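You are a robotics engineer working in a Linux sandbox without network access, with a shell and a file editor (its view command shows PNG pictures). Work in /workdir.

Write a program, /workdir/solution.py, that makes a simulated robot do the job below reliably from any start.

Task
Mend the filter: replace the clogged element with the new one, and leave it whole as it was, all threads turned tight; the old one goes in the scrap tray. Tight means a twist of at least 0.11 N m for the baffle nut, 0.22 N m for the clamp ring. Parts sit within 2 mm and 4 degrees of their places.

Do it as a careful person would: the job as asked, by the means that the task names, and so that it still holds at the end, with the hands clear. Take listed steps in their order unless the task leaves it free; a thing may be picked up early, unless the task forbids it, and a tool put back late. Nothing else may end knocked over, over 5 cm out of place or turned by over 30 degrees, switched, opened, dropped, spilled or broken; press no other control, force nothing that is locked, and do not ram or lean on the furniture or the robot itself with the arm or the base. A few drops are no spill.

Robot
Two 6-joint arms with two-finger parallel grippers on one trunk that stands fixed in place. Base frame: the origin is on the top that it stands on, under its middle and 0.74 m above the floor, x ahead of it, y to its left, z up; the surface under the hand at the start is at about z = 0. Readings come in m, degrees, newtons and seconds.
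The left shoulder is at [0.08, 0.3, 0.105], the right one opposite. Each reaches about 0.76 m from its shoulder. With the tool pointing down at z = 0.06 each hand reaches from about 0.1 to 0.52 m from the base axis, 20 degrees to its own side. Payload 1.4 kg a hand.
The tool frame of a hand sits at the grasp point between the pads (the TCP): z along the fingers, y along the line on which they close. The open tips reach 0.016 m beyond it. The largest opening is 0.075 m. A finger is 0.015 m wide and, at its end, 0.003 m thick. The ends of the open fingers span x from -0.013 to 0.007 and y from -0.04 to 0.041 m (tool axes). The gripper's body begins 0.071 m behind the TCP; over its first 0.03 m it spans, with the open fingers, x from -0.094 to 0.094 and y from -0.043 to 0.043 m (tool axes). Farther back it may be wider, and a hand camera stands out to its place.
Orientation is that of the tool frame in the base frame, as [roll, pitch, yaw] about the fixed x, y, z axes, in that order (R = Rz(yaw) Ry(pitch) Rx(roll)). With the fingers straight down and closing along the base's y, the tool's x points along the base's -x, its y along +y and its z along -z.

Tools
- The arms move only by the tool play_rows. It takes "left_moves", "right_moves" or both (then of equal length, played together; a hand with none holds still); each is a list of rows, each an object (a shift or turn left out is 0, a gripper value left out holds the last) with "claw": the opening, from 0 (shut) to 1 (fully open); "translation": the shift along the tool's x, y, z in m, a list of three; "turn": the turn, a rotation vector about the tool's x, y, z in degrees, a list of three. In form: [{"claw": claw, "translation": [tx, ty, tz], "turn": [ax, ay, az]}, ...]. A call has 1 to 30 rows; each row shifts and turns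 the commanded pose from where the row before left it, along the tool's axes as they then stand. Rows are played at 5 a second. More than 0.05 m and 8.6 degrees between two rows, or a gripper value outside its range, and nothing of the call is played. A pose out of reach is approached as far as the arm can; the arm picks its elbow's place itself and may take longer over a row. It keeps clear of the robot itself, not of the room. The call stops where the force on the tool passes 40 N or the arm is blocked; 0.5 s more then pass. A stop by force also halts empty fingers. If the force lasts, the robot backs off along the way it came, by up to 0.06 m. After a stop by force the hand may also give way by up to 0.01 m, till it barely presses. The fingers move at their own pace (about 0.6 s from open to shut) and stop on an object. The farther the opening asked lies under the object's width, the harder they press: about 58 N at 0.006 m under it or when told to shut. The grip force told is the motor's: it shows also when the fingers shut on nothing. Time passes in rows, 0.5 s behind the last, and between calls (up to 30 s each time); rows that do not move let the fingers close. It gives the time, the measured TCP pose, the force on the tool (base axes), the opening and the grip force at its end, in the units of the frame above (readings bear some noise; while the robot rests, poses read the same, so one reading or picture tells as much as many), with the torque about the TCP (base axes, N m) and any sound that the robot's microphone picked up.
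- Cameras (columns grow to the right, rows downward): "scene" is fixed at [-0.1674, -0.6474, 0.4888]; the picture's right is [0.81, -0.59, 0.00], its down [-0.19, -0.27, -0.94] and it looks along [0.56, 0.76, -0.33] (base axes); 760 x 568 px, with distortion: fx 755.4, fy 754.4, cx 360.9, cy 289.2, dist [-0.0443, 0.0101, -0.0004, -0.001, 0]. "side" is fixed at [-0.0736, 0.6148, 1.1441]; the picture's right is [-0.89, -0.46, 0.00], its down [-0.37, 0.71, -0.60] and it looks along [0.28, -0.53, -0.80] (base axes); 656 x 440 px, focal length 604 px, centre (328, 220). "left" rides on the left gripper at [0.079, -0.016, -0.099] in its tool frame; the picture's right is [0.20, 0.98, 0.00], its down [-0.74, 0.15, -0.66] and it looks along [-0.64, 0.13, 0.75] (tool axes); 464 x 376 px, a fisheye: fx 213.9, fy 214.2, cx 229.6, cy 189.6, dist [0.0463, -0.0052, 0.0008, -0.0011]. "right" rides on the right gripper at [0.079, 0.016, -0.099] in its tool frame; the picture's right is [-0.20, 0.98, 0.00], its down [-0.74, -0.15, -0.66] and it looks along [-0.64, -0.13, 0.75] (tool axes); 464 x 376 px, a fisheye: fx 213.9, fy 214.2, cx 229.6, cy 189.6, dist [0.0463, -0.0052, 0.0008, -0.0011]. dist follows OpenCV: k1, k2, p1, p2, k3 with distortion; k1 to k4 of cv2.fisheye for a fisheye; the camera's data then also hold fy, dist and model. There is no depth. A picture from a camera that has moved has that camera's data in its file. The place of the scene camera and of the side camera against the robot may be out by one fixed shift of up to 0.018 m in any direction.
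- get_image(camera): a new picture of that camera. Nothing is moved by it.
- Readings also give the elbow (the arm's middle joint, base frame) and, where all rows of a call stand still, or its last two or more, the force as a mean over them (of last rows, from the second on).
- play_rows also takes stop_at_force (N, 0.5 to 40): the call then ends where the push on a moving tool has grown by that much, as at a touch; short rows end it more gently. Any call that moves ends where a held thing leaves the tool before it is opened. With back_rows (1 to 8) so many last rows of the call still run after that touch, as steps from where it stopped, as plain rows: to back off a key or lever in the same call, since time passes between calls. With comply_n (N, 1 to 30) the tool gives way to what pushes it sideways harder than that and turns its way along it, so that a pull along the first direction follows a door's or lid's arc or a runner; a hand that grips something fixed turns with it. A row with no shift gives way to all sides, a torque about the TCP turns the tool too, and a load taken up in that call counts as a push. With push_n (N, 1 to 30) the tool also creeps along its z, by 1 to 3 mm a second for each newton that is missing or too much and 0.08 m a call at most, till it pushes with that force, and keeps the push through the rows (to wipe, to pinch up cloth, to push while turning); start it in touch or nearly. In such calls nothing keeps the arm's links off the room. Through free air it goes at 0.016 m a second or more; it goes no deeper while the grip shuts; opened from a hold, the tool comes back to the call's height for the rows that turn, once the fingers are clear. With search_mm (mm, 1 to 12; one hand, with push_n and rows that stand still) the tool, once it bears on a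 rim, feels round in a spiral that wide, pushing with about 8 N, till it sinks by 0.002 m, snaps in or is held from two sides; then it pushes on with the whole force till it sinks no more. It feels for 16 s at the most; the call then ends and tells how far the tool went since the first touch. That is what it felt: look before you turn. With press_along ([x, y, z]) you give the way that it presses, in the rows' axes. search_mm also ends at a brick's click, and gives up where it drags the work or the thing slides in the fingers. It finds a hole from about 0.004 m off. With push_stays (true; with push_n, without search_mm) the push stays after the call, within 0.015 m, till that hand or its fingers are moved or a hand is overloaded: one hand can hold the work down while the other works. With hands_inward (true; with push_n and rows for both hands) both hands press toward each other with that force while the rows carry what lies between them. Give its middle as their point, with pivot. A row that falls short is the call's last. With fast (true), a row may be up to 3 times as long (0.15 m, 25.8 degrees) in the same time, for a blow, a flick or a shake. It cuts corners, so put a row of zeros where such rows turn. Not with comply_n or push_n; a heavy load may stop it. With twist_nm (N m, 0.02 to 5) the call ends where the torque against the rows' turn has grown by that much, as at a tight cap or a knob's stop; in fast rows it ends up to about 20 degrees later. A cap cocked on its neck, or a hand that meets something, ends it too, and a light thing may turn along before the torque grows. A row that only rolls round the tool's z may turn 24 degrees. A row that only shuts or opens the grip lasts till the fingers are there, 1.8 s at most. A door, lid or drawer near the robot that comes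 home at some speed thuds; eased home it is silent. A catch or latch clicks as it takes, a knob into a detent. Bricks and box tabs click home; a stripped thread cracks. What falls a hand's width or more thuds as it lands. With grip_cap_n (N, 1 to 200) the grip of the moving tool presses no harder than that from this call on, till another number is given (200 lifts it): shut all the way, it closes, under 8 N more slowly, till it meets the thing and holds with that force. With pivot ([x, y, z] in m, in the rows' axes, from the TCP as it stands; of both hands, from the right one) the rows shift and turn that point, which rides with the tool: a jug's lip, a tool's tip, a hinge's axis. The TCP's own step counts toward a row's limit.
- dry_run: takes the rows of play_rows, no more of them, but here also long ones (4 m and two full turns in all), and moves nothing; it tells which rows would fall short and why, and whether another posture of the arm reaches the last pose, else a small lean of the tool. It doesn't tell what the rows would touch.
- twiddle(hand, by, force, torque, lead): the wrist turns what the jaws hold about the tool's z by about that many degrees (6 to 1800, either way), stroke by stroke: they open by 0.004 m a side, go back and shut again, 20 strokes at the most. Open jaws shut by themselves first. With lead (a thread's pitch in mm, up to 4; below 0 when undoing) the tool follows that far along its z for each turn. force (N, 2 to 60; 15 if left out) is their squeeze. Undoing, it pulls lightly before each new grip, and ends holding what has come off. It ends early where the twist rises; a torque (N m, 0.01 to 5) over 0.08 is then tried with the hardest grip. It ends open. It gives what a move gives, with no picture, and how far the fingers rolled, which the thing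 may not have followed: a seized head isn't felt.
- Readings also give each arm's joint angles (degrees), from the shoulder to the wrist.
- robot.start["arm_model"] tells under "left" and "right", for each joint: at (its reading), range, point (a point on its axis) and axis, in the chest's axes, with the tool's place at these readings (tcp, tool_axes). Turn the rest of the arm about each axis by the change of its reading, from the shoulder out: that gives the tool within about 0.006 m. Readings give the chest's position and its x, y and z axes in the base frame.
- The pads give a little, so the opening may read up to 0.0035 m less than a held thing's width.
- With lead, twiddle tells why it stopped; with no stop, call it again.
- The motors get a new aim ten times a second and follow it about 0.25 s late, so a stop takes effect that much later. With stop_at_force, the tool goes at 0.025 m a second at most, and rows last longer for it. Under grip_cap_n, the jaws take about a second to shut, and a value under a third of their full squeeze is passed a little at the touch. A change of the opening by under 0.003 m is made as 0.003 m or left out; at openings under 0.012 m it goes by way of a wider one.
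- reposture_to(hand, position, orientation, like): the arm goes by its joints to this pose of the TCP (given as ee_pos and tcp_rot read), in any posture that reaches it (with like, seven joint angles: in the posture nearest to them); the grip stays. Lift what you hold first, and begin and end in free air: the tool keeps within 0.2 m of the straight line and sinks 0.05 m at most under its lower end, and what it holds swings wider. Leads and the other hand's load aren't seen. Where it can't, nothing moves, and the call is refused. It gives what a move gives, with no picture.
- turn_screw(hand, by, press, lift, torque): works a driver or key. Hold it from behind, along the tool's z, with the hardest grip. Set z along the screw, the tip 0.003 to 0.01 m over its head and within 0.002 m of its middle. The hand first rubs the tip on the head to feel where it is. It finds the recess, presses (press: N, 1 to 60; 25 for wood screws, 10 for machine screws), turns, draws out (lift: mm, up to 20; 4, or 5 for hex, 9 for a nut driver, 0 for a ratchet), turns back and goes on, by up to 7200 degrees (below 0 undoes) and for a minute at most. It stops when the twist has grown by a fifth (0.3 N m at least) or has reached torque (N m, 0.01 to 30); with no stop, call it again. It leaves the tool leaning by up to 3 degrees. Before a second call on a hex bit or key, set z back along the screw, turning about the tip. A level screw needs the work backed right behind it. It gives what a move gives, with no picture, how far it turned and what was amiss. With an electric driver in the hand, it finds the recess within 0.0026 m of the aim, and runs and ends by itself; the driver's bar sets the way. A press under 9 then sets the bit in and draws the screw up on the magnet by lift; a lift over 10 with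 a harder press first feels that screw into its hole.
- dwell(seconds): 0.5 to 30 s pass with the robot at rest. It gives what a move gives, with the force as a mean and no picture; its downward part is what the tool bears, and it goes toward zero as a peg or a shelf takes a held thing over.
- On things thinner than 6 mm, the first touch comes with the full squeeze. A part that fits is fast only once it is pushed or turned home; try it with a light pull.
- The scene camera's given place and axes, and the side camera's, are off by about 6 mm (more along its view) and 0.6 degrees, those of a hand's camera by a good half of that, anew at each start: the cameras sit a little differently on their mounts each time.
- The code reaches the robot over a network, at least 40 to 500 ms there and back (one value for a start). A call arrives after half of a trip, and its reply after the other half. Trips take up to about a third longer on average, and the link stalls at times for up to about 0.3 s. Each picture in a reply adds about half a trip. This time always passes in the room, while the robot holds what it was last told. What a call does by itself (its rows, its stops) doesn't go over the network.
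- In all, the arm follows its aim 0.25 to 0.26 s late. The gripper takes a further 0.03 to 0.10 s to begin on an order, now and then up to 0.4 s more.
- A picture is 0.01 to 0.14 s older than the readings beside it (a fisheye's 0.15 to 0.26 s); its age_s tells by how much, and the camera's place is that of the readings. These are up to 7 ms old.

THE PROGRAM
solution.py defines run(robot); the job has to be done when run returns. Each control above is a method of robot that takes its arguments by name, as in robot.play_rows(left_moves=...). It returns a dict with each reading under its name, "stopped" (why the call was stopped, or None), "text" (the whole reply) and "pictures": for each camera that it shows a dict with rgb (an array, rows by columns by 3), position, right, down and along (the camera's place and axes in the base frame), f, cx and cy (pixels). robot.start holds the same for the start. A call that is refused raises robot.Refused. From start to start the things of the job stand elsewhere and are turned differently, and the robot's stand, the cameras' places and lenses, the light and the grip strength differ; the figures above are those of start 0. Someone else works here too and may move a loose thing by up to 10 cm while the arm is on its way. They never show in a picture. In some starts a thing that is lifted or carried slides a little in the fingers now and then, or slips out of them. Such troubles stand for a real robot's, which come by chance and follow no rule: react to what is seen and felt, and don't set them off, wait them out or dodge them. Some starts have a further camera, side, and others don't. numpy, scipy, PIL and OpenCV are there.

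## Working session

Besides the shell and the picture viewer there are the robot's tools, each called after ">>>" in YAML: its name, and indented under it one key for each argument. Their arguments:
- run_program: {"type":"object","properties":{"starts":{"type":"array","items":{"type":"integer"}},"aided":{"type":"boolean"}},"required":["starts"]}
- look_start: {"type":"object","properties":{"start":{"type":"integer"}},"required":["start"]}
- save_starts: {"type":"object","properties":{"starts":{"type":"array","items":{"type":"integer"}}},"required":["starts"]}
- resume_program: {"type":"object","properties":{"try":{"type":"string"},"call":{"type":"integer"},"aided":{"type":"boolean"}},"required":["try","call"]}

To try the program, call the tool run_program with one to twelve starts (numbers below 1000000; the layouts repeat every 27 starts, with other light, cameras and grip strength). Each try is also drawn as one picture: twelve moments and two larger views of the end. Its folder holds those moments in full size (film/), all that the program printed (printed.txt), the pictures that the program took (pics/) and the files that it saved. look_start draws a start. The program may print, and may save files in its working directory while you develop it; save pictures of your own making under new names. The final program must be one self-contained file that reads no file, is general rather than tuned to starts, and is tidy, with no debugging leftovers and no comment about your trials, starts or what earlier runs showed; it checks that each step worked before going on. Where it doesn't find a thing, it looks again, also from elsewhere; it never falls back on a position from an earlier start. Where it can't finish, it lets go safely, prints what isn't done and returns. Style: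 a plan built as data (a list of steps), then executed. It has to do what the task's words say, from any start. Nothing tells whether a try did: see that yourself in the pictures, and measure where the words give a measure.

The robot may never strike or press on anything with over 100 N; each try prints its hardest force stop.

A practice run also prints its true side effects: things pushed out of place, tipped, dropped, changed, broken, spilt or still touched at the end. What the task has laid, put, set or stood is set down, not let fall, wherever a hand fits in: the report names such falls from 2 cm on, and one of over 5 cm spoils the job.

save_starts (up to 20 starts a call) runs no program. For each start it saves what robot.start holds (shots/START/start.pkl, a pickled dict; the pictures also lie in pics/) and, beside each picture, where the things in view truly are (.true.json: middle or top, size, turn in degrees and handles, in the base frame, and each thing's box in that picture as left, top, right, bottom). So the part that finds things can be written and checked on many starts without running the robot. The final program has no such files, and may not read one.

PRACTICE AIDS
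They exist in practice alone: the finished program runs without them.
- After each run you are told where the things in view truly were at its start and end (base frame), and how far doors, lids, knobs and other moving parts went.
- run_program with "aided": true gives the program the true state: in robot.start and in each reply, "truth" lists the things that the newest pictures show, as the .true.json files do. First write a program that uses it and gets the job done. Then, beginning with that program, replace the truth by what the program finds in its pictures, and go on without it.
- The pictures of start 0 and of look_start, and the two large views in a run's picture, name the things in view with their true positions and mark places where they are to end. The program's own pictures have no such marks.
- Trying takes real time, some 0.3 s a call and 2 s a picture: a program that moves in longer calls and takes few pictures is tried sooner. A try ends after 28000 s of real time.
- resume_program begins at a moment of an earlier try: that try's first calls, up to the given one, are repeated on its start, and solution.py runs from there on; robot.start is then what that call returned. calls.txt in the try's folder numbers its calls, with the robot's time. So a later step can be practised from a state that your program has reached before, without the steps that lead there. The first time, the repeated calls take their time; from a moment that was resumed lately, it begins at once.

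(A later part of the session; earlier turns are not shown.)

```bash
cd /workdir && cat src/10_geom.py src/15_parts.py src/20_view.py
```

```text
import cv2
import numpy as np
from scipy.ndimage import gaussian_filter1d, map_coordinates
from scipy.optimize import least_squares
from scipy.spatial import ConvexHull
from scipy.spatial.transform import Rotation

MM = 0.001
UP = np.array([0.0, 0.0, 1.0])
TOOL_DOWN = np.diag([-1.0, 1.0, -1.0])


def turn(vector):
    """Rotation matrix of a rotation vector in degrees."""
    return cv2.Rodrigues(np.radians(np.asarray(vector, float)))[0]


def turn_of(matrix):
    return Rotation.from_matrix(matrix).as_rotvec(degrees=True)


def about_z(degrees):
    return turn([0, 0, degrees])


def norm(vector):
    return float(np.linalg.norm(vector))


def unit(vectors):
    return vectors / (np.linalg.norm(vectors, axis=-1, keepdims=True) + 1e-12)


def bearing(vector):
    return float(np.degrees(np.arctan2(vector[1], vector[0])))


def wrap(degrees):
    return (degrees + 180) % 360 - 180


def lathe(profile, count=48):
    """Points on a solid of revolution about z, from (radius, height) pairs."""
    a = np.linspace(0, 2 * np.pi, count, endpoint=False)
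    return np.vstack([np.c_[r * np.cos(a), r * np.sin(a), np.full(count, z)] for r, z in profile])


def box(xs, ys, zs):
    return np.array([[x, y, z] for x in xs for y in ys for z in zs], float)


def jacobian(function, x, step):
    """Value and forward-difference derivative of a function."""
    value = function(x)
    return value, np.stack([(function(x + step * e) - value) / step for e in np.eye(len(x))], -1)


WOOD = np.array([205, 170, 125], np.float32)
PLATE = box([-50, 50], [-75, 75], [0, 3]) * MM
HEAD_SOLIDS = [box([-33, 33], [-31, 31], [3, 45]) * MM, box([-11, 11], [-64, 64], [12, 34]) * MM,
               lathe([(30, 45), (30, 72), (23, 130), (5, 147)], 16) * MM]
FINGER = np.vstack([box([-5.6, 5.9], [0.2, 2.9], [16]), box([-38.2, 7.1], [0.2, 9.1], [-24])]) * MM
FINGER_BULK = np.vstack([FINGER, box([-92, 9], [0, 26], [-71]) * MM])
PALM = box([-94, 12], [-66, 66], [-71, -101]) * MM
OPEN = 0.075


def fingers(shape, opening):
    return [(shape + [0, opening / 2, 0]) * [1, side, 1] for side in (-1, 1)]


class Frame:
    """A place and a turn."""

    def __init__(self, p, R=np.eye(3)):
        self.p, self.R = np.array(p, float), np.array(R, float)

    def place(self, points):
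        return np.asarray(points) @ self.R.T + self.p

    def local(self, points):
        return (np.asarray(points) - self.p) @ self.R

    def __matmul__(self, other):
        return Frame(self.place(other.p), self.R @ other.R)

    def inverse(self):
        return Frame(-self.p @ self.R, self.R.T)

    def shifted(self, shift):
        return Frame(self.p + shift, self.R)

    def turned(self, vector, pivot=None):
        pivot, R = self.p if pivot is None else pivot, turn(vector)
        return Frame(pivot + R @ (self.p - pivot), R @ self.R)

    def toward(self, other, share):
        return Frame(self.p + share * (other.p - self.p), turn(share * turn_of(other.R @ self.R.T)) @ self.R)


class View:
    """A hand camera's picture with its lens and its place (t, R) in the base frame."""

    def __init__(self, picture):
        self.rgb = np.asarray(picture["rgb"], np.float32)
        self.focal = np.array([picture["f"], picture.get("fy", picture["f"])])
        self.centre = np.array([picture["cx"], picture["cy"]])
        self.k = np.asarray(picture["dist"], float)
        self.t = np.array(picture["position"], float)
        axes = np.array([picture["right"], picture["down"], picture["along"]]).T
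        self.R = Rotation.from_matrix(axes).as_matrix()
        height, width = self.rgb.shape[:2]
        rows, columns = np.mgrid[:height, :width]
        self.lit = np.hypot(columns - self.centre[0], rows - self.centre[1]) < 0.51 * width
        self.rgb *= WOOD / self.wood_colour()

    def stand(self, frame):
        self.t, self.R = frame.p, frame.R

    def wood_colour(self):
        """The bench fills most of the upper picture: its colour sets balance and exposure."""
        half = self.rgb.shape[0] // 2
        pixels = self.rgb[:half:3, ::3][self.lit[:half:3, ::3]]
        warmth = (pixels[:, 0] - pixels[:, 2]) / (pixels.sum(1) + 1)
        bench = (warmth > 0.04) & (warmth < 0.3) & (pixels[:, 1] > 0.65 * pixels[:, 0]) & (pixels[:, 1] > 50)
        return np.median(pixels[bench], 0) if bench.sum() > 200 else WOOD

    def bend(self, angle):
        a = angle * angle
        return 1 + a * (self.k[0] + a * (self.k[1] + a * (self.k[2] + a * self.k[3])))

    def lens(self, local):
        radius = np.hypot(local[..., 0], local[..., 1]) + 1e-12
        angle = np.arctan2(radius, local[..., 2])
        return local[..., :2] * (angle * self.bend(angle) / radius)[..., None] * self.focal + self.centre

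    def pixels(self, points):
        return self.lens((np.asarray(points) - self.t) @ self.R)

    def rays(self, pixels):
        flat = (np.asarray(pixels, float) - self.centre) / self.focal
        bent = np.linalg.norm(flat, axis=-1) + 1e-12
        angle = bent
        for _ in range(6):
            angle = bent / self.bend(angle)
        local = np.concatenate([flat * (np.sin(angle) / bent)[..., None], np.cos(angle)[..., None]], -1)
        return local @ self.R.T

    def on_level(self, pixels, z):
        """Where the pixels' rays meet the level z."""
        rays = self.rays(pixels)
        return self.t + rays * ((z - self.t[2]) / np.minimum(rays[..., 2], -1e-3))[..., None]

    def sample(self, image, pixels):
        at = [pixels[..., 1], pixels[..., 0]]
        if image.ndim == 2:
            return map_coordinates(image, at, order=1)
        return np.stack([map_coordinates(image[..., c], at, order=1) for c in range(3)], -1)

    def shows(self, pixels):
        return self.sample(self.lit.astype(np.float32), pixels) > 0.99

    def facing(self, points):
        """A flat projection about the points' middle, in which straight lines stay straight."""
        along = unit(points.mean(0) - self.t)
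        right = unit(np.cross(self.R[:, 1], along))
        frame = np.c_[right, np.cross(along, right), along]

        def project(p):
            local = (p - self.t) @ frame
            return local[..., :2] / np.maximum(local[..., 2:], 1e-4)
        return project

    def outline(self, points, spacing=2.5):
        """Points along the silhouette of a convex solid, and the outward normals in the picture."""
        corners = points[ConvexHull(self.facing(points)(points)).vertices]
        loop = np.vstack([corners, corners[:1]])
        run = np.r_[0, np.cumsum(np.linalg.norm(np.diff(self.pixels(loop), axis=0), axis=1))]
        count = max(12, int(run[-1] / spacing))
        marks = (np.arange(count) + 0.5) * run[-1] / count
        at, ahead, behind = (np.stack([np.interp(marks + s, run, loop[:, c], period=run[-1]) for c in range(3)], 1)
                             for s in (0, 1, -1))
        tangent = unit(self.pixels(ahead) - self.pixels(behind))
        return at, np.c_[tangent[:, 1], -tangent[:, 0]]

    def covered(self, points, solids, margin=0.0):
        """Which points lie within the silhouette of one of these convex solids (margin in radians)."""
        hidden = np.zeros(len(points), bool)
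        for solid in solids:
            project = self.facing(solid)
            sides = ConvexHull(project(solid)).equations
            hidden |= (project(points) @ sides[:, :2].T + sides[:, 2]).max(1) < margin
        return hidden

    def edges(self, signal, pixels, normals, reach):
        """Along each normal, the steepest fall of a signal or change of colour, and the colours on both sides."""
        steps = np.arange(-reach - 4, reach + 4.1, 0.5)
        lines = pixels[:, None] + steps[:, None] * normals[:, None]
        across = np.c_[-normals[:, 1], normals[:, 0]][:, None]
        profile = sum(self.sample(signal, lines + s * across) for s in (-0.8, 0, 0.8)) / 3
        slope = gaussian_filter1d(profile, 1.8, axis=1, order=1)
        fall = -slope if signal.ndim == 2 else np.linalg.norm(slope, axis=-1)
        best = (fall * np.exp(-0.5 * (steps / (1.2 * reach)) ** 2))[:, 8:-8].argmax(1) + 8
        row = np.arange(len(best))
        for _ in range(2):
            best = np.clip(best + np.argmax([fall[row, best + d] for d in (-1, 0, 1)], 0) - 1, 6, len(steps) - 7)
        before, peak, after = (fall[row, best + d] for d in (-1, 0, 1))
        offset = steps[best] + 0.25 * np.clip((after - before) / np.maximum(2 * peak - before - after, 1e-6), -2, 2)
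        found = pixels + offset[:, None] * normals
        inner, outer = (self.sample(self.rgb, found + s * normals) for s in (-2.5, 2.5))
        sound = (peak > 0) & (peak >= before) & (peak >= after) & self.shows(found + 3 * normals) & self.shows(found - 3 * normals)
        return found, inner, outer, sound


def warmth(rgb):
    return (rgb[..., 0] - rgb[..., 2]) / (rgb.sum(-1) + 15)


def is_wood(rgb):
    return (warmth(rgb) > 0.08) & (warmth(rgb) < 0.29) & (rgb[..., 1] > 0.66 * rgb[..., 0]) & (rgb[..., 0] > 60)


def is_blue(rgb):
    return (warmth(rgb) < -0.2) & (rgb[..., 2] > 1.3 * rgb[..., 1]) & (rgb[..., 2] > 45)


def align(residual, start, spread, scale=0.6, rounds=6):
    """Robust fit of pixel residuals under a prior about zero: the result and its information matrix."""
    x = np.array(start, float)
    prior = np.diag(1 / np.square(spread))
    for _ in range(rounds):
        error, slope = jacobian(residual, x, 1e-2)
        weight = 1 / (1 + (error / scale) ** 2) / max(scale, 0.6) ** 2
        information = slope.T @ (slope * weight[:, None])
        x -= np.linalg.solve(information + prior, slope.T @ (weight * error) + prior @ x)
    return x, information, residual(x)


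def fit_camera(view, seek, reaches, spread):
    """Move the camera till known edges fit the picture: (its frame, the fit's information) or None.

    seek(reach) gives the edges as points, their normals in the picture and the pixels where they were found.
    The six unknowns are a shift in mm and a turn in quarter degrees.
    """
    start, x = Frame(view.t, view.R), np.zeros(6)
    try:
        for reach in reaches:
            points, normals, found = seek(reach)
            if len(points) < 30:
                return None

            def residual(x):
                return ((view.lens(nudged(start, x).local(points)) - found) * normals).sum(1)

            x, information, error = align(residual, x, spread, max(0.4, reach / 5))
            view.stand(nudged(start, x))
    finally:
        view.stand(start)
    return (nudged(start, x), information) if (np.abs(error) < 0.8).sum() > max(30, 0.7 * len(error)) else None


def nudged(frame, x):
    return Frame(frame.p + x[:3] * MM, turn(x[3:] / 4) @ frame.R)


def gap(measured, expected):
    """The nudge that takes one frame to the other."""
    return np.r_[(measured.p - expected.p) / MM, 4 * turn_of(measured.R @ expected.R.T)]


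def fit_plate(view, site, blockers, reaches):
    plate = site.place(PLATE)
    blockers = blockers + [site.place(solid) for solid in HEAD_SOLIDS]
    signal = view.rgb[..., 2] - view.rgb[..., 0]

    def seek(reach):
        points, normals = view.outline(plate)
        found, inner, outer, good = view.edges(signal, view.pixels(points), normals, reach)
        good &= is_wood(outer) & (warmth(inner) < 0.06) & ~is_blue(inner) & ~view.covered(points, blockers, 0.015)
        return points[good], normals[good], found[good]

    return fit_camera(view, seek, reaches, [25] * 6)


def fit_fingers(view, opening):
    """The camera's frame in the tool's, from the finger tips against the bench. The view stands in the tool's frame."""
    def tips(spacing):
        points, normals = (np.vstack(x) for x in zip(*(view.outline(f, spacing) for f in fingers(FINGER, opening))))
        return points[points[:, 2] > -8 * MM], normals[points[:, 2] > -8 * MM]

    def seek(reach):
        points, normals = tips(1.2)
        found, inner, outer, good = view.edges(-view.rgb[..., 0], view.pixels(points), normals, reach)
        good &= is_wood(outer) & (inner[:, 0] < 0.75 * outer[:, 0])
        return points[good], normals[good], found[good]

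    points, normals = tips(2.0)
    shifts = box(*[np.arange(-15, 15.1, 1.5)] * 3) * MM
    pixels = view.lens((points - view.t - shifts[:, None]) @ view.R)
    bench = np.clip(cv2.GaussianBlur(view.rgb[..., 0] - 0.5 * view.rgb[..., 2], (0, 0), 0.8), 20, 90)
    contrast = (view.sample(bench, pixels + 2 * normals) - view.sample(bench, pixels - 2 * normals)).mean(1)
    view.t = view.t + shifts[contrast.argmax()]
    return fit_camera(view, seek, (3, 2), [10, 10, 10, 0.3, 0.3, 0.3])


def search_plate(view, near, yaws):
    """The frame of the grey rectangle on the bench round a point, or None."""
    edge = np.vstack([box([-50, 50], np.linspace(-70, 70, 15), [0]), box(np.linspace(-45, 45, 10), [-75, 75], [0])]) * MM
    outward = np.where(np.abs(edge) > [49 * MM, 74 * MM, 1], np.sign(edge), 0) * 5 * MM
    shifts = box(*[np.arange(-24, 24.1, 3)] * 2, [0]) * MM + [near[0], near[1], 3 * MM]
    wood, grey = (cv2.GaussianBlur(mask.astype(np.float32), (0, 0), 1.2) for mask in
                  (is_wood(view.rgb) & view.lit, (warmth(view.rgb) < 0.06) & ~is_blue(view.rgb) & view.lit))
    best = 0.0, None
    for yaw in yaws:
        outer, inner = (view.pixels((edge + s * outward) @ about_z(yaw).T + shifts[:, None]) for s in (1, -1))
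        score = (view.sample(wood, outer) * view.sample(grey, inner)).mean(1)
        if score.max() > best[0]:
            best = score.max(), Frame(shifts[score.argmax()] * [1, 1, 0], about_z(yaw))
    return best[1] if best[0] > 0.4 else None


def blobs(mask, least):
    """The pixels of each connected patch, largest first."""
    count, labels, stats, _ = cv2.connectedComponentsWithStats(mask.astype(np.uint8))
    order = sorted(range(1, count), key=lambda k: -stats[k, cv2.CC_STAT_AREA])
    return [np.argwhere(labels == k)[:, ::-1].astype(float) for k in order if stats[k, cv2.CC_STAT_AREA] >= least]
```

```bash
cd /workdir && cat src/25_things.py src/30_arm.py; cat mk.sh; cat dev/dbg.py dev/prep.py
```

```text
def is_brass(rgb):
    return (warmth(rgb) > 0.31) & (rgb[..., 1] > 0.5 * rgb[..., 0]) & (rgb[..., 0] > 55)


def is_white(rgb):
    return (np.abs(warmth(rgb) - 0.04) < 0.08) & (rgb[..., 2] > 60)


def is_black(rgb):
    return (rgb.max(-1) < 75) & (np.abs(rgb[..., 0] - rgb[..., 2]) < 25)


class Part:
    """A round part: its shape about its middle, its colour, and the mix of colours that falls at its edge."""

    def __init__(self, name, profile, coloured, tint):
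        self.name, self.coloured, self.tint = name, coloured, tint
        self.points = lathe(profile) * MM
        self.radius, self.half = max(r for r, _ in profile) * MM, -profile[0][1] * MM

    def fit(self, view, guess, spread, blockers=(), reaches=(6, 3, 2)):
        """Nudge the part in its own axes (mm, degrees) till its outline fits: its frame and the share that fits."""
        signal = view.rgb if self.tint is None else view.rgb @ np.float32(self.tint)
        x, spread = np.zeros(6), np.maximum(spread, 1e-3)

        def placed(x):
            return guess @ Frame(x[:3] * MM, turn(x[3:]))

        for reach in reaches:
            points, normals = view.outline(placed(x).place(self.points), 1.5)
            found, inner, outer, good = view.edges(signal, view.pixels(points), normals, reach)
            bare = ~view.covered(points, blockers, 0.01)
            good &= bare & self.coloured(inner) & (np.linalg.norm(inner - outer, axis=1) > 18)
            if good.sum() < 12:
                return guess, 0.0
            own = placed(x).local(points[good])
            x, _, error = align(lambda x: ((view.pixels(placed(x).place(own)) - found[good]) * normals[good]).sum(1),
                                x, spread, max(0.5, reach / 4))
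        return placed(x), (np.abs(error) < 1).sum() / max(bare.sum(), 0.4 * len(bare))


RING = Part("clamp ring", [(29.3, -10), (29.3, 8.5), (28, 10)], is_blue, [-1, 0, 1])
NUT = Part("baffle nut", [(15.5, -7.5), (15.2, 7.5)], is_white, None)
OLD = Part("clogged element", [(14, -18), (14, 18)], is_black, [-1, 0, 0])
NEW = Part("new element", [(14, -18), (14, 18)], is_brass, [1, 0, -1.64])


JOINTS = [0, 1, 3, 4, 5, 6]
FRICTION = np.array([0.45, 1.1, 0.9, 0.88, 0.95, 0.92])
DROOP = np.array([0.0, -0.4, -0.15, 0.0, 0.0, 0.1])
SAG = np.array([0.0, 0.11, 0.22, 0.45, 0.0, 0.0])
BACKLASH = np.array([0.1, 0.03, 0.03, 0.05, 0.1, 0.15])
SLOP = np.array([0.07, 0.05, 0.05, 0.13, 0.13, 0.15])
# The arm's errors: joint zeros (6), sag of the three pitch joints (3), base shift (3), camera mount (6), backlash (6).
ERROR_SPREAD = np.r_[4, 1.5, 1.5, 3, 3, 3, 0.05, 0.08, 0.2, 15, 15, 1.0, 5, 5, 5, 1.5, 1.5, 1.5, [0.08] * 6]


class Trouble(Exception):
    """A step can't go on."""


class Chain:
    """The arm as its motors read it."""

    def __init__(self, start, side):
        model, chest = start["arm_model"][side], np.array(start["chest position"])
        self.home = np.array(model["at"])[JOINTS]
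        self.range = np.array(model["range"])[JOINTS]
        self.points = np.array(model["point"])[JOINTS] + chest
        self.axes = unit(np.array(model["axis"])[JOINTS])
        self.tool = Frame(np.array(model["tcp"]) + chest, Rotation.from_matrix(np.array(model["tool_axes"]).T).as_matrix())

    def links(self, q):
        R, t, axes, points = np.eye(3), np.zeros(3), [], []
        for axis, point, angle in zip(self.axes, self.points, q - self.home):
            axes.append(R @ axis)
            points.append(R @ point + t)
            R = R @ turn(axis * angle)
            t = points[-1] - R @ point
        return Frame(t, R) @ self.tool, np.array(axes), np.array(points)

    def pose(self, q):
        return self.links(q)[0]

    def solve(self, frame, seed):
        q = np.array(seed, float)
        for _ in range(30):
            tool, axes, points = self.links(q)
            miss = np.r_[frame.p - tool.p, np.radians(turn_of(frame.R @ tool.R.T))]
            if norm(miss) < 2e-5:
                return q
            slope = np.vstack([np.cross(axes, tool.p - points).T, axes.T])
            step = np.degrees(np.linalg.solve(slope.T @ slope + 1e-6 * np.eye(6), slope.T @ miss))
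            q += step / max(1, np.abs(step).max() / 25)
        return None

    def allows(self, q, margin):
        return q is not None and bool(np.all(q > self.range[:, 0] + margin) and np.all(q < self.range[:, 1] - margin))

    def weight(self, q):
        """Gravity's rough torque on each joint."""
        tool, axes, points = self.links(q)
        masses = np.array([0, 1.2, 1.0, 0.5, 0, 0.9])
        middles = np.array([points[0], points[1:3].mean(0), points[2:4].mean(0), points[4], points[4],
                            tool.place([-0.04, 0, -0.12])])
        mass, moment = np.cumsum(masses[::-1])[::-1], np.cumsum((masses[:, None] * middles)[::-1], 0)[::-1]
        return (np.cross(moment - mass[:, None] * points, -9.8 * UP) * axes).sum(1)


class Arm:
    """One arm, calibrated by its camera. All frames that it takes and gives are true ones."""

    def __init__(self, robot, side):
        self.robot, self.side = robot, side
        self.chain = Chain(robot.start, side)
        self.shoulder = self.chain.points[0] * [1, 1, 0]
        self.inward = -np.sign(self.shoulder[1])
        self.errors, self.slop = np.zeros(len(ERROR_SPREAD)), np.zeros(6)
        self.band, self.droop = FRICTION.copy(), DROOP.copy()
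        self.fixes, self.finger_fixes = [], []
        self.motors, self.flank = self.chain.home, np.zeros(6)
        self.command, self.held = None, None
        self.read(robot.start)
        first = View(robot.start["pictures"][side])
        self.built_mount = self.chain.pose(self.motors).inverse() @ Frame(first.t, first.R)
        self.note_fingers(first)

    def read(self, reply):
        self.reply = reply
        told = Frame(reply[self.side + "_ee_pos"],
                     Rotation.from_euler("xyz", reply[self.side + "_tcp_rot"], degrees=True).as_matrix())
        angles = np.array(reply[self.side + "_joint angles"])[JOINTS]
        exact = self.chain.solve(told, angles)
        self.track(angles if exact is None else exact)
        self.opening = reply[self.side + "_opening"]
        return reply

    def track(self, motors):
        """Follow which flank of its gear each joint lies on (-1 to 1)."""
        self.flank = np.clip(self.flank + (motors - self.motors) / 0.15, -1, 1)
        self.motors = motors

    @property
    def backlash(self):
        return BACKLASH + self.errors[18:]

    @property
    def q(self):
        return self.motors - self.backlash * self.flank

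    # Calibration

    def bent(self, q, errors, weight=None):
        weight = self.chain.weight(q) if weight is None else weight
        return q + errors[:6] + (SAG + np.r_[0, errors[6:9], 0, 0]) * weight

    def pose(self, q=None):
        q = self.q if q is None else q
        return self.chain.pose(self.bent(q, self.errors) + self.slop).shifted(self.errors[9:12] * MM)

    def mount(self, errors=None):
        return nudged(self.built_mount, (self.errors if errors is None else errors)[12:18])

    def joints(self, frame, seed=None):
        """The readings at which the tool truly has this frame, or None."""
        seed = self.q if seed is None else seed
        true = self.chain.solve(frame.shifted(-self.errors[9:12] * MM), self.bent(seed, self.errors))
        if true is None:
            return None
        q = true - self.errors[:6]
        for _ in range(2):
            q = q + true - self.slop - self.bent(q, self.errors)
        return q

    def note_fingers(self, view):
        stood = Frame(view.t, view.R)
        view.stand(self.built_mount)
        fix = fit_fingers(view, self.opening)
        view.stand(stood)
        if fix:
            self.finger_fixes.append(fix)
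            self.calibrate()

    def camera_slope(self, q):
        """How the camera is nudged by a degree at each joint."""
        tool, axes, points = self.chain.links(self.bent(q, self.errors))
        return np.vstack([np.cross(axes, tool.place(self.mount().p) - points).T * np.radians(1) / MM, 4 * axes.T])

    def note_fix(self, camera, information):
        """Take a measured camera frame into the arm's model; what it leaves is the gears' present slop."""
        slope = self.camera_slope(self.q) * SLOP
        own = np.linalg.inv(4 * information + 1e-4 * np.eye(6)) + 0.15 ** 2 * np.eye(6)
        trust = np.linalg.inv(own + slope @ slope.T)
        self.fixes.append((self.motors, self.flank, self.chain.weight(self.q), camera, np.linalg.cholesky(trust).T))
        self.slop = np.zeros(6)
        self.calibrate()
        self.slop = SLOP * (slope.T @ trust @ gap(camera, self.pose() @ self.mount()))

    def calibrate(self):
        def residual(errors):
            mount = self.mount(errors)
            parts = [errors / ERROR_SPREAD]
            for camera, information in self.finger_fixes:
                parts.append(np.linalg.cholesky(information + 1e-6 * np.eye(6)).T @ gap(camera, mount))
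            for motors, flank, weight, camera, root in self.fixes:
                q = motors - (BACKLASH + errors[18:]) * flank
                tool = self.chain.pose(self.bent(q, errors, weight)).shifted(errors[9:12] * MM)
                parts.append(root @ gap(camera, tool @ mount))
            return np.concatenate(parts)

        for _ in range(3 if len(self.fixes) < 6 else 1):
            error, slope = jacobian(residual, self.errors, 1e-3)
            self.errors = self.errors - np.linalg.lstsq(slope, error, rcond=None)[0]

    def hand_solids(self):
        tool = self.pose()
        solids = fingers(FINGER_BULK, self.opening) + [PALM]
        return [tool.place(solid) for solid in solids]

    def look(self):
        self.read(self.robot.dwell(seconds=0.5))
        view = View(self.robot.get_image(camera=self.side)["pictures"][self.side])
        view.stand(self.pose() @ self.mount())
        return view

    # Motion

    def relax(self):
        """Aim the motors at where the arm is, so that the aim is known and nothing is strained."""
        self.command = self.motors + self.droop
        aim = self.chain.pose(self.command)
        self.read(self.robot.reposture_to(
            hand=self.side, position=aim.p.tolist(), like=np.insert(self.command, 2, 0).tolist(),
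            orientation=Rotation.from_matrix(aim.R).as_euler("xyz", degrees=True).tolist()))

    def rows(self, commands):
        rows, last = [], self.command
        for command in commands:
            before, after = self.chain.pose(last), self.chain.pose(command)
            count = int(max(norm(after.p - before.p) / 0.045, norm(turn_of(after.R @ before.R.T)) / 8.3)) + 1
            for k in range(1, count + 1):
                after = self.chain.pose(last + (command - last) * k / count)
                step = before.inverse() @ after
                rows.append(({"translation": step.p.tolist(), "turn": turn_of(step.R).tolist()}, last + (command - last) * k / count))
                before = after
            last = command
        return rows

    def follow(self, path, learn=True, lead=1.0, **options):
        """Take the joints through these readings, leading each by its friction. False if the call was stopped."""
        if self.command is None:
            self.relax()
        commands, command, at, way, turned = [], self.command, self.q, np.zeros(6), self.motors
        for q in path:
            moves = np.abs(q - at) > 0.08
            turned = np.where(moves & (np.sign(q - at) == -way), at + way * self.backlash, turned)
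            way = np.where(moves, np.sign(q - at), way)
            command = np.where(moves, q + way * (lead * self.band + self.backlash) + self.droop, command)
            command = np.clip(command, self.chain.range[:, 0] + 0.8, self.chain.range[:, 1] - 0.8)
            at = np.where(moves, q, at)
            commands.append(command)
        start, flank, rows = self.motors, self.flank, self.rows(commands)
        for k in range(0, len(rows), 30):
            reply = self.read(self.robot.play_rows(**{self.side + "_moves": [row for row, _ in rows[k:k + 30]]}, **options))
            self.command = rows[k:k + 30][-1][1]
            if reply["stopped"] or "out of reach" in reply["text"]:
                self.command = None
                return False
        self.flank = np.clip(np.clip(flank + (turned - start) / 0.15, -1, 1) + (self.motors - turned) / 0.15, -1, 1)
        if learn:
            surprise = np.clip(self.command - self.motors - way * self.band - self.droop, -0.8, 0.8)
            surprise *= way * (self.motors - turned) > 0.5
            self.droop += 0.2 * surprise
            self.band = np.clip(self.band + 0.12 * way * surprise, 0.6 * FRICTION, 1.6 * FRICTION)
        return True

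    def path_through(self, frames):
        path, q = [], self.q
        for frame in frames:
            q = self.joints(frame, q)
            if not self.chain.allows(q, 0.5):
                raise Trouble("a pose is out of the %s arm's reach" % self.side)
            path.append(q)
        return path

    def line(self, goal, step=0.012, **options):
        here = self.pose()
        count = int(max(norm(goal.p - here.p) / step, norm(turn_of(goal.R @ here.R.T)) / 6)) + 1
        return self.follow(self.path_through([here.toward(goal, k / count) for k in range(1, count + 1)]), **options)

    def swing(self, goal):
        """Go to these readings joint by joint."""
        count = int(np.abs((goal - self.q) / [4, 4, 4, 5, 5, 6]).max()) + 1
        return self.follow([self.q + (goal - self.q) * k / count for k in range(1, count + 1)])

    def settle(self, goal, within=0.6 * MM, tries=5):
        """Trim till the tool rests on the goal. Returns what is left."""
        for _ in range(tries):
            if norm(self.pose().p - goal.p) < within and norm(turn_of(self.pose().R @ goal.R.T)) < 1:
                break
            self.line(goal)
        return norm(self.pose().p - goal.p)

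    def claw(self, opening, force=None):
        options = {"grip_cap_n": force} if force else {}
        self.read(self.robot.play_rows(**{self.side + "_moves": [{"claw": float(np.clip(opening / OPEN, 0, 1))}]}, **options))
        return self.opening

    def stance(self, point, lean=0.0, roll=0.0, depth=0.0):
        """The tool's frame with a point between its pads, so deep towards the tips.

        The fingers point down, lean away from the shoulder, and the whole is then rolled about the upright.
        """
        R = about_z(bearing(point - self.shoulder) + roll) @ turn([0, -lean, 0]) @ TOOL_DOWN
        return Frame(point - depth * R[:, 2], R)

    def around(self, radius, heading, z):
        return self.shoulder + about_z(heading) @ [radius, 0, z]


#!/bin/bash
cd /workdir; cat src/*.py "$@" > solution.py; python3 -m py_compile solution.py && wc -l solution.py
import pickle
np.set_printoptions(linewidth=200, precision=2, suppress=True)
SHOTS = []
def truth(robot, cam):
    r = robot.get_image(camera=cam)
    return {t['name']: t for t in r.get('truth', [])}
def show(a, tag, goal=None):
    P = a.pose(); r = a.reply
    e = '' if goal is None else f' err={(P.p-goal.p)*1e3} rot={turn_of(P.R@goal.R.T)}'
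    lag = '' if a.command is None else f' lag={a.command-a.motors}'
    print(f"{tag} t={r['time_s']} p={P.p*1e3}{e}{lag} f={r[a.side+'_contact_force']} tq={r[a.side+'_torque']} o={a.opening} g={r[a.side+'_finger_force']} {r['stopped'] or ''}", *[f'{k}:{v}' for k, v in r.items() if 'sound' in k or 'hear' in k])
def keep(a, view, tag):
    SHOTS.append(dict(tag=tag, side=a.side, view=view, tool=a.pose(), q=a.q, opening=a.opening))
def save(**k):
    out = []
    for s in SHOTS:
        v = s['view']
        out.append(dict(s, tool=(s['tool'].p, s['tool'].R), view=dict(rgb=v.rgb.clip(0, 255).astype(np.uint8), position=v.t, right=v.R[:, 0], down=v.R[:, 1], along=v.R[:, 2], f=v.focal[0], fy=v.focal[1], cx=v.centre[0], cy=v.centre[1], dist=v.k)))
    pickle.dump((out, k), open('shots.pkl', 'wb'))
class Counted:
    def __init__(self, robot, n=0): self._r, self.n, self.start = robot, n, robot.start
    def __getattr__(self, k):
        if k == 'Refused': return self._r.Refused
        f = getattr(self._r, k)
        def g(**kw):
            self.n += 1
            return f(**kw)
        return g
import io, sys, types
class _P(pickle.Pickler):
    def persistent_id(self, o):
        if isinstance(o, Counted): return 'robot'
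        if isinstance(o, type) and globals().get(o.__name__) is o and o.__module__ == Frame.__module__: return 'cls:' + o.__name__
        if isinstance(o, dict) and 'pictures' in o and 'text' in o: return ('reply', {k: v for k, v in o.items() if k != 'pictures'})
def ckpt(robot, name, state):
    b = io.BytesIO(); _P(b).dump((robot.n, state)); open(f'ck_{name}.pkl', 'wb').write(b.getvalue())
    print('CKPT', name, robot.n)
def restore(robot, path):
    robot = Counted(robot)
    class U(pickle.Unpickler):
        def persistent_load(self, i):
            if isinstance(i, tuple): return i[1]
            return robot if i == 'robot' else globals()[i[4:]]
    robot.n, state = U(open(path, 'rb')).load()
    return robot, state
def tr(a, names):
    T = truth(a.robot, a.side)
    print('    truth', [(n[:6], (np.array(T[n]['centre'])*1e3).tolist(), T[n]['yaw'], T[n]['tilt']) for n in names if n in T])
def fix(a, site, tag=''):
    v = a.look(); before = a.pose()
    if len(a.fixes) < 2:
        seen = search_plate(v, site.p, bearing(site.R[:, 0]) + np.arange(-9, 9.1, 3))
        if seen is not None: v.stand(site @ seen.inverse() @ Frame(v.t, v.R))
    r = fit_plate(v, site, a.hand_solids(), (9, 5, 2.5, 2) if len(a.fixes) < 4 else (4, 2.5, 2))
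    if r:
        a.note_fix(*r); v.stand(a.pose() @ a.mount())
        0 and print('fix', tag, 'moved', (a.pose().p - before.p) * 1e3, turn_of(a.pose().R @ before.R.T), 'slop', a.slop, 'left', gap(r[0], Frame(v.t, v.R)))
    else: print('no fix', tag)
    keep(a, v, tag)
    return v
def prep(robot):
    T = {t['name']: t for t in robot.start['truth']}
    F = np.array(T['clamp ring']['centre']) * [1, 1, 0]; site = Frame(F)
    a = Arm(robot, 'right' if F[1] <= 0 else 'left')
    az = bearing(F - a.shoulder); r = norm(F - a.shoulder)
    def go(rad, h, z, lean, roll=0): a.swing(a.joints(a.stance(a.around(rad, h, z), lean, roll)))
    go(.24, 0, .19, 10); go(.25, az, .2, 12); fix(a, site); a.note_fingers(a.look())
    go(.28, az - 18 * a.inward, .19, 12, 25 * a.inward); fix(a, site)
    go(r, az, .18, 16, 0); fix(a, site)
    go(r, az, .18, 16, 70); fix(a, site)
    go(r, az, .18, 16, -70); fix(a, site)
    go(r, az, .17, 12, 0)
    a.line(a.stance(F + [0, 0, .122], 1)); fix(a, site)
    return a, site

def tr(a, names):
    T = truth(a.robot, a.side)
    print('    truth', [(n[:6], (np.array(T[n]['centre'])*1e3).tolist(), T[n]['yaw'], T[n]['tilt']) for n in names if n in T])
```

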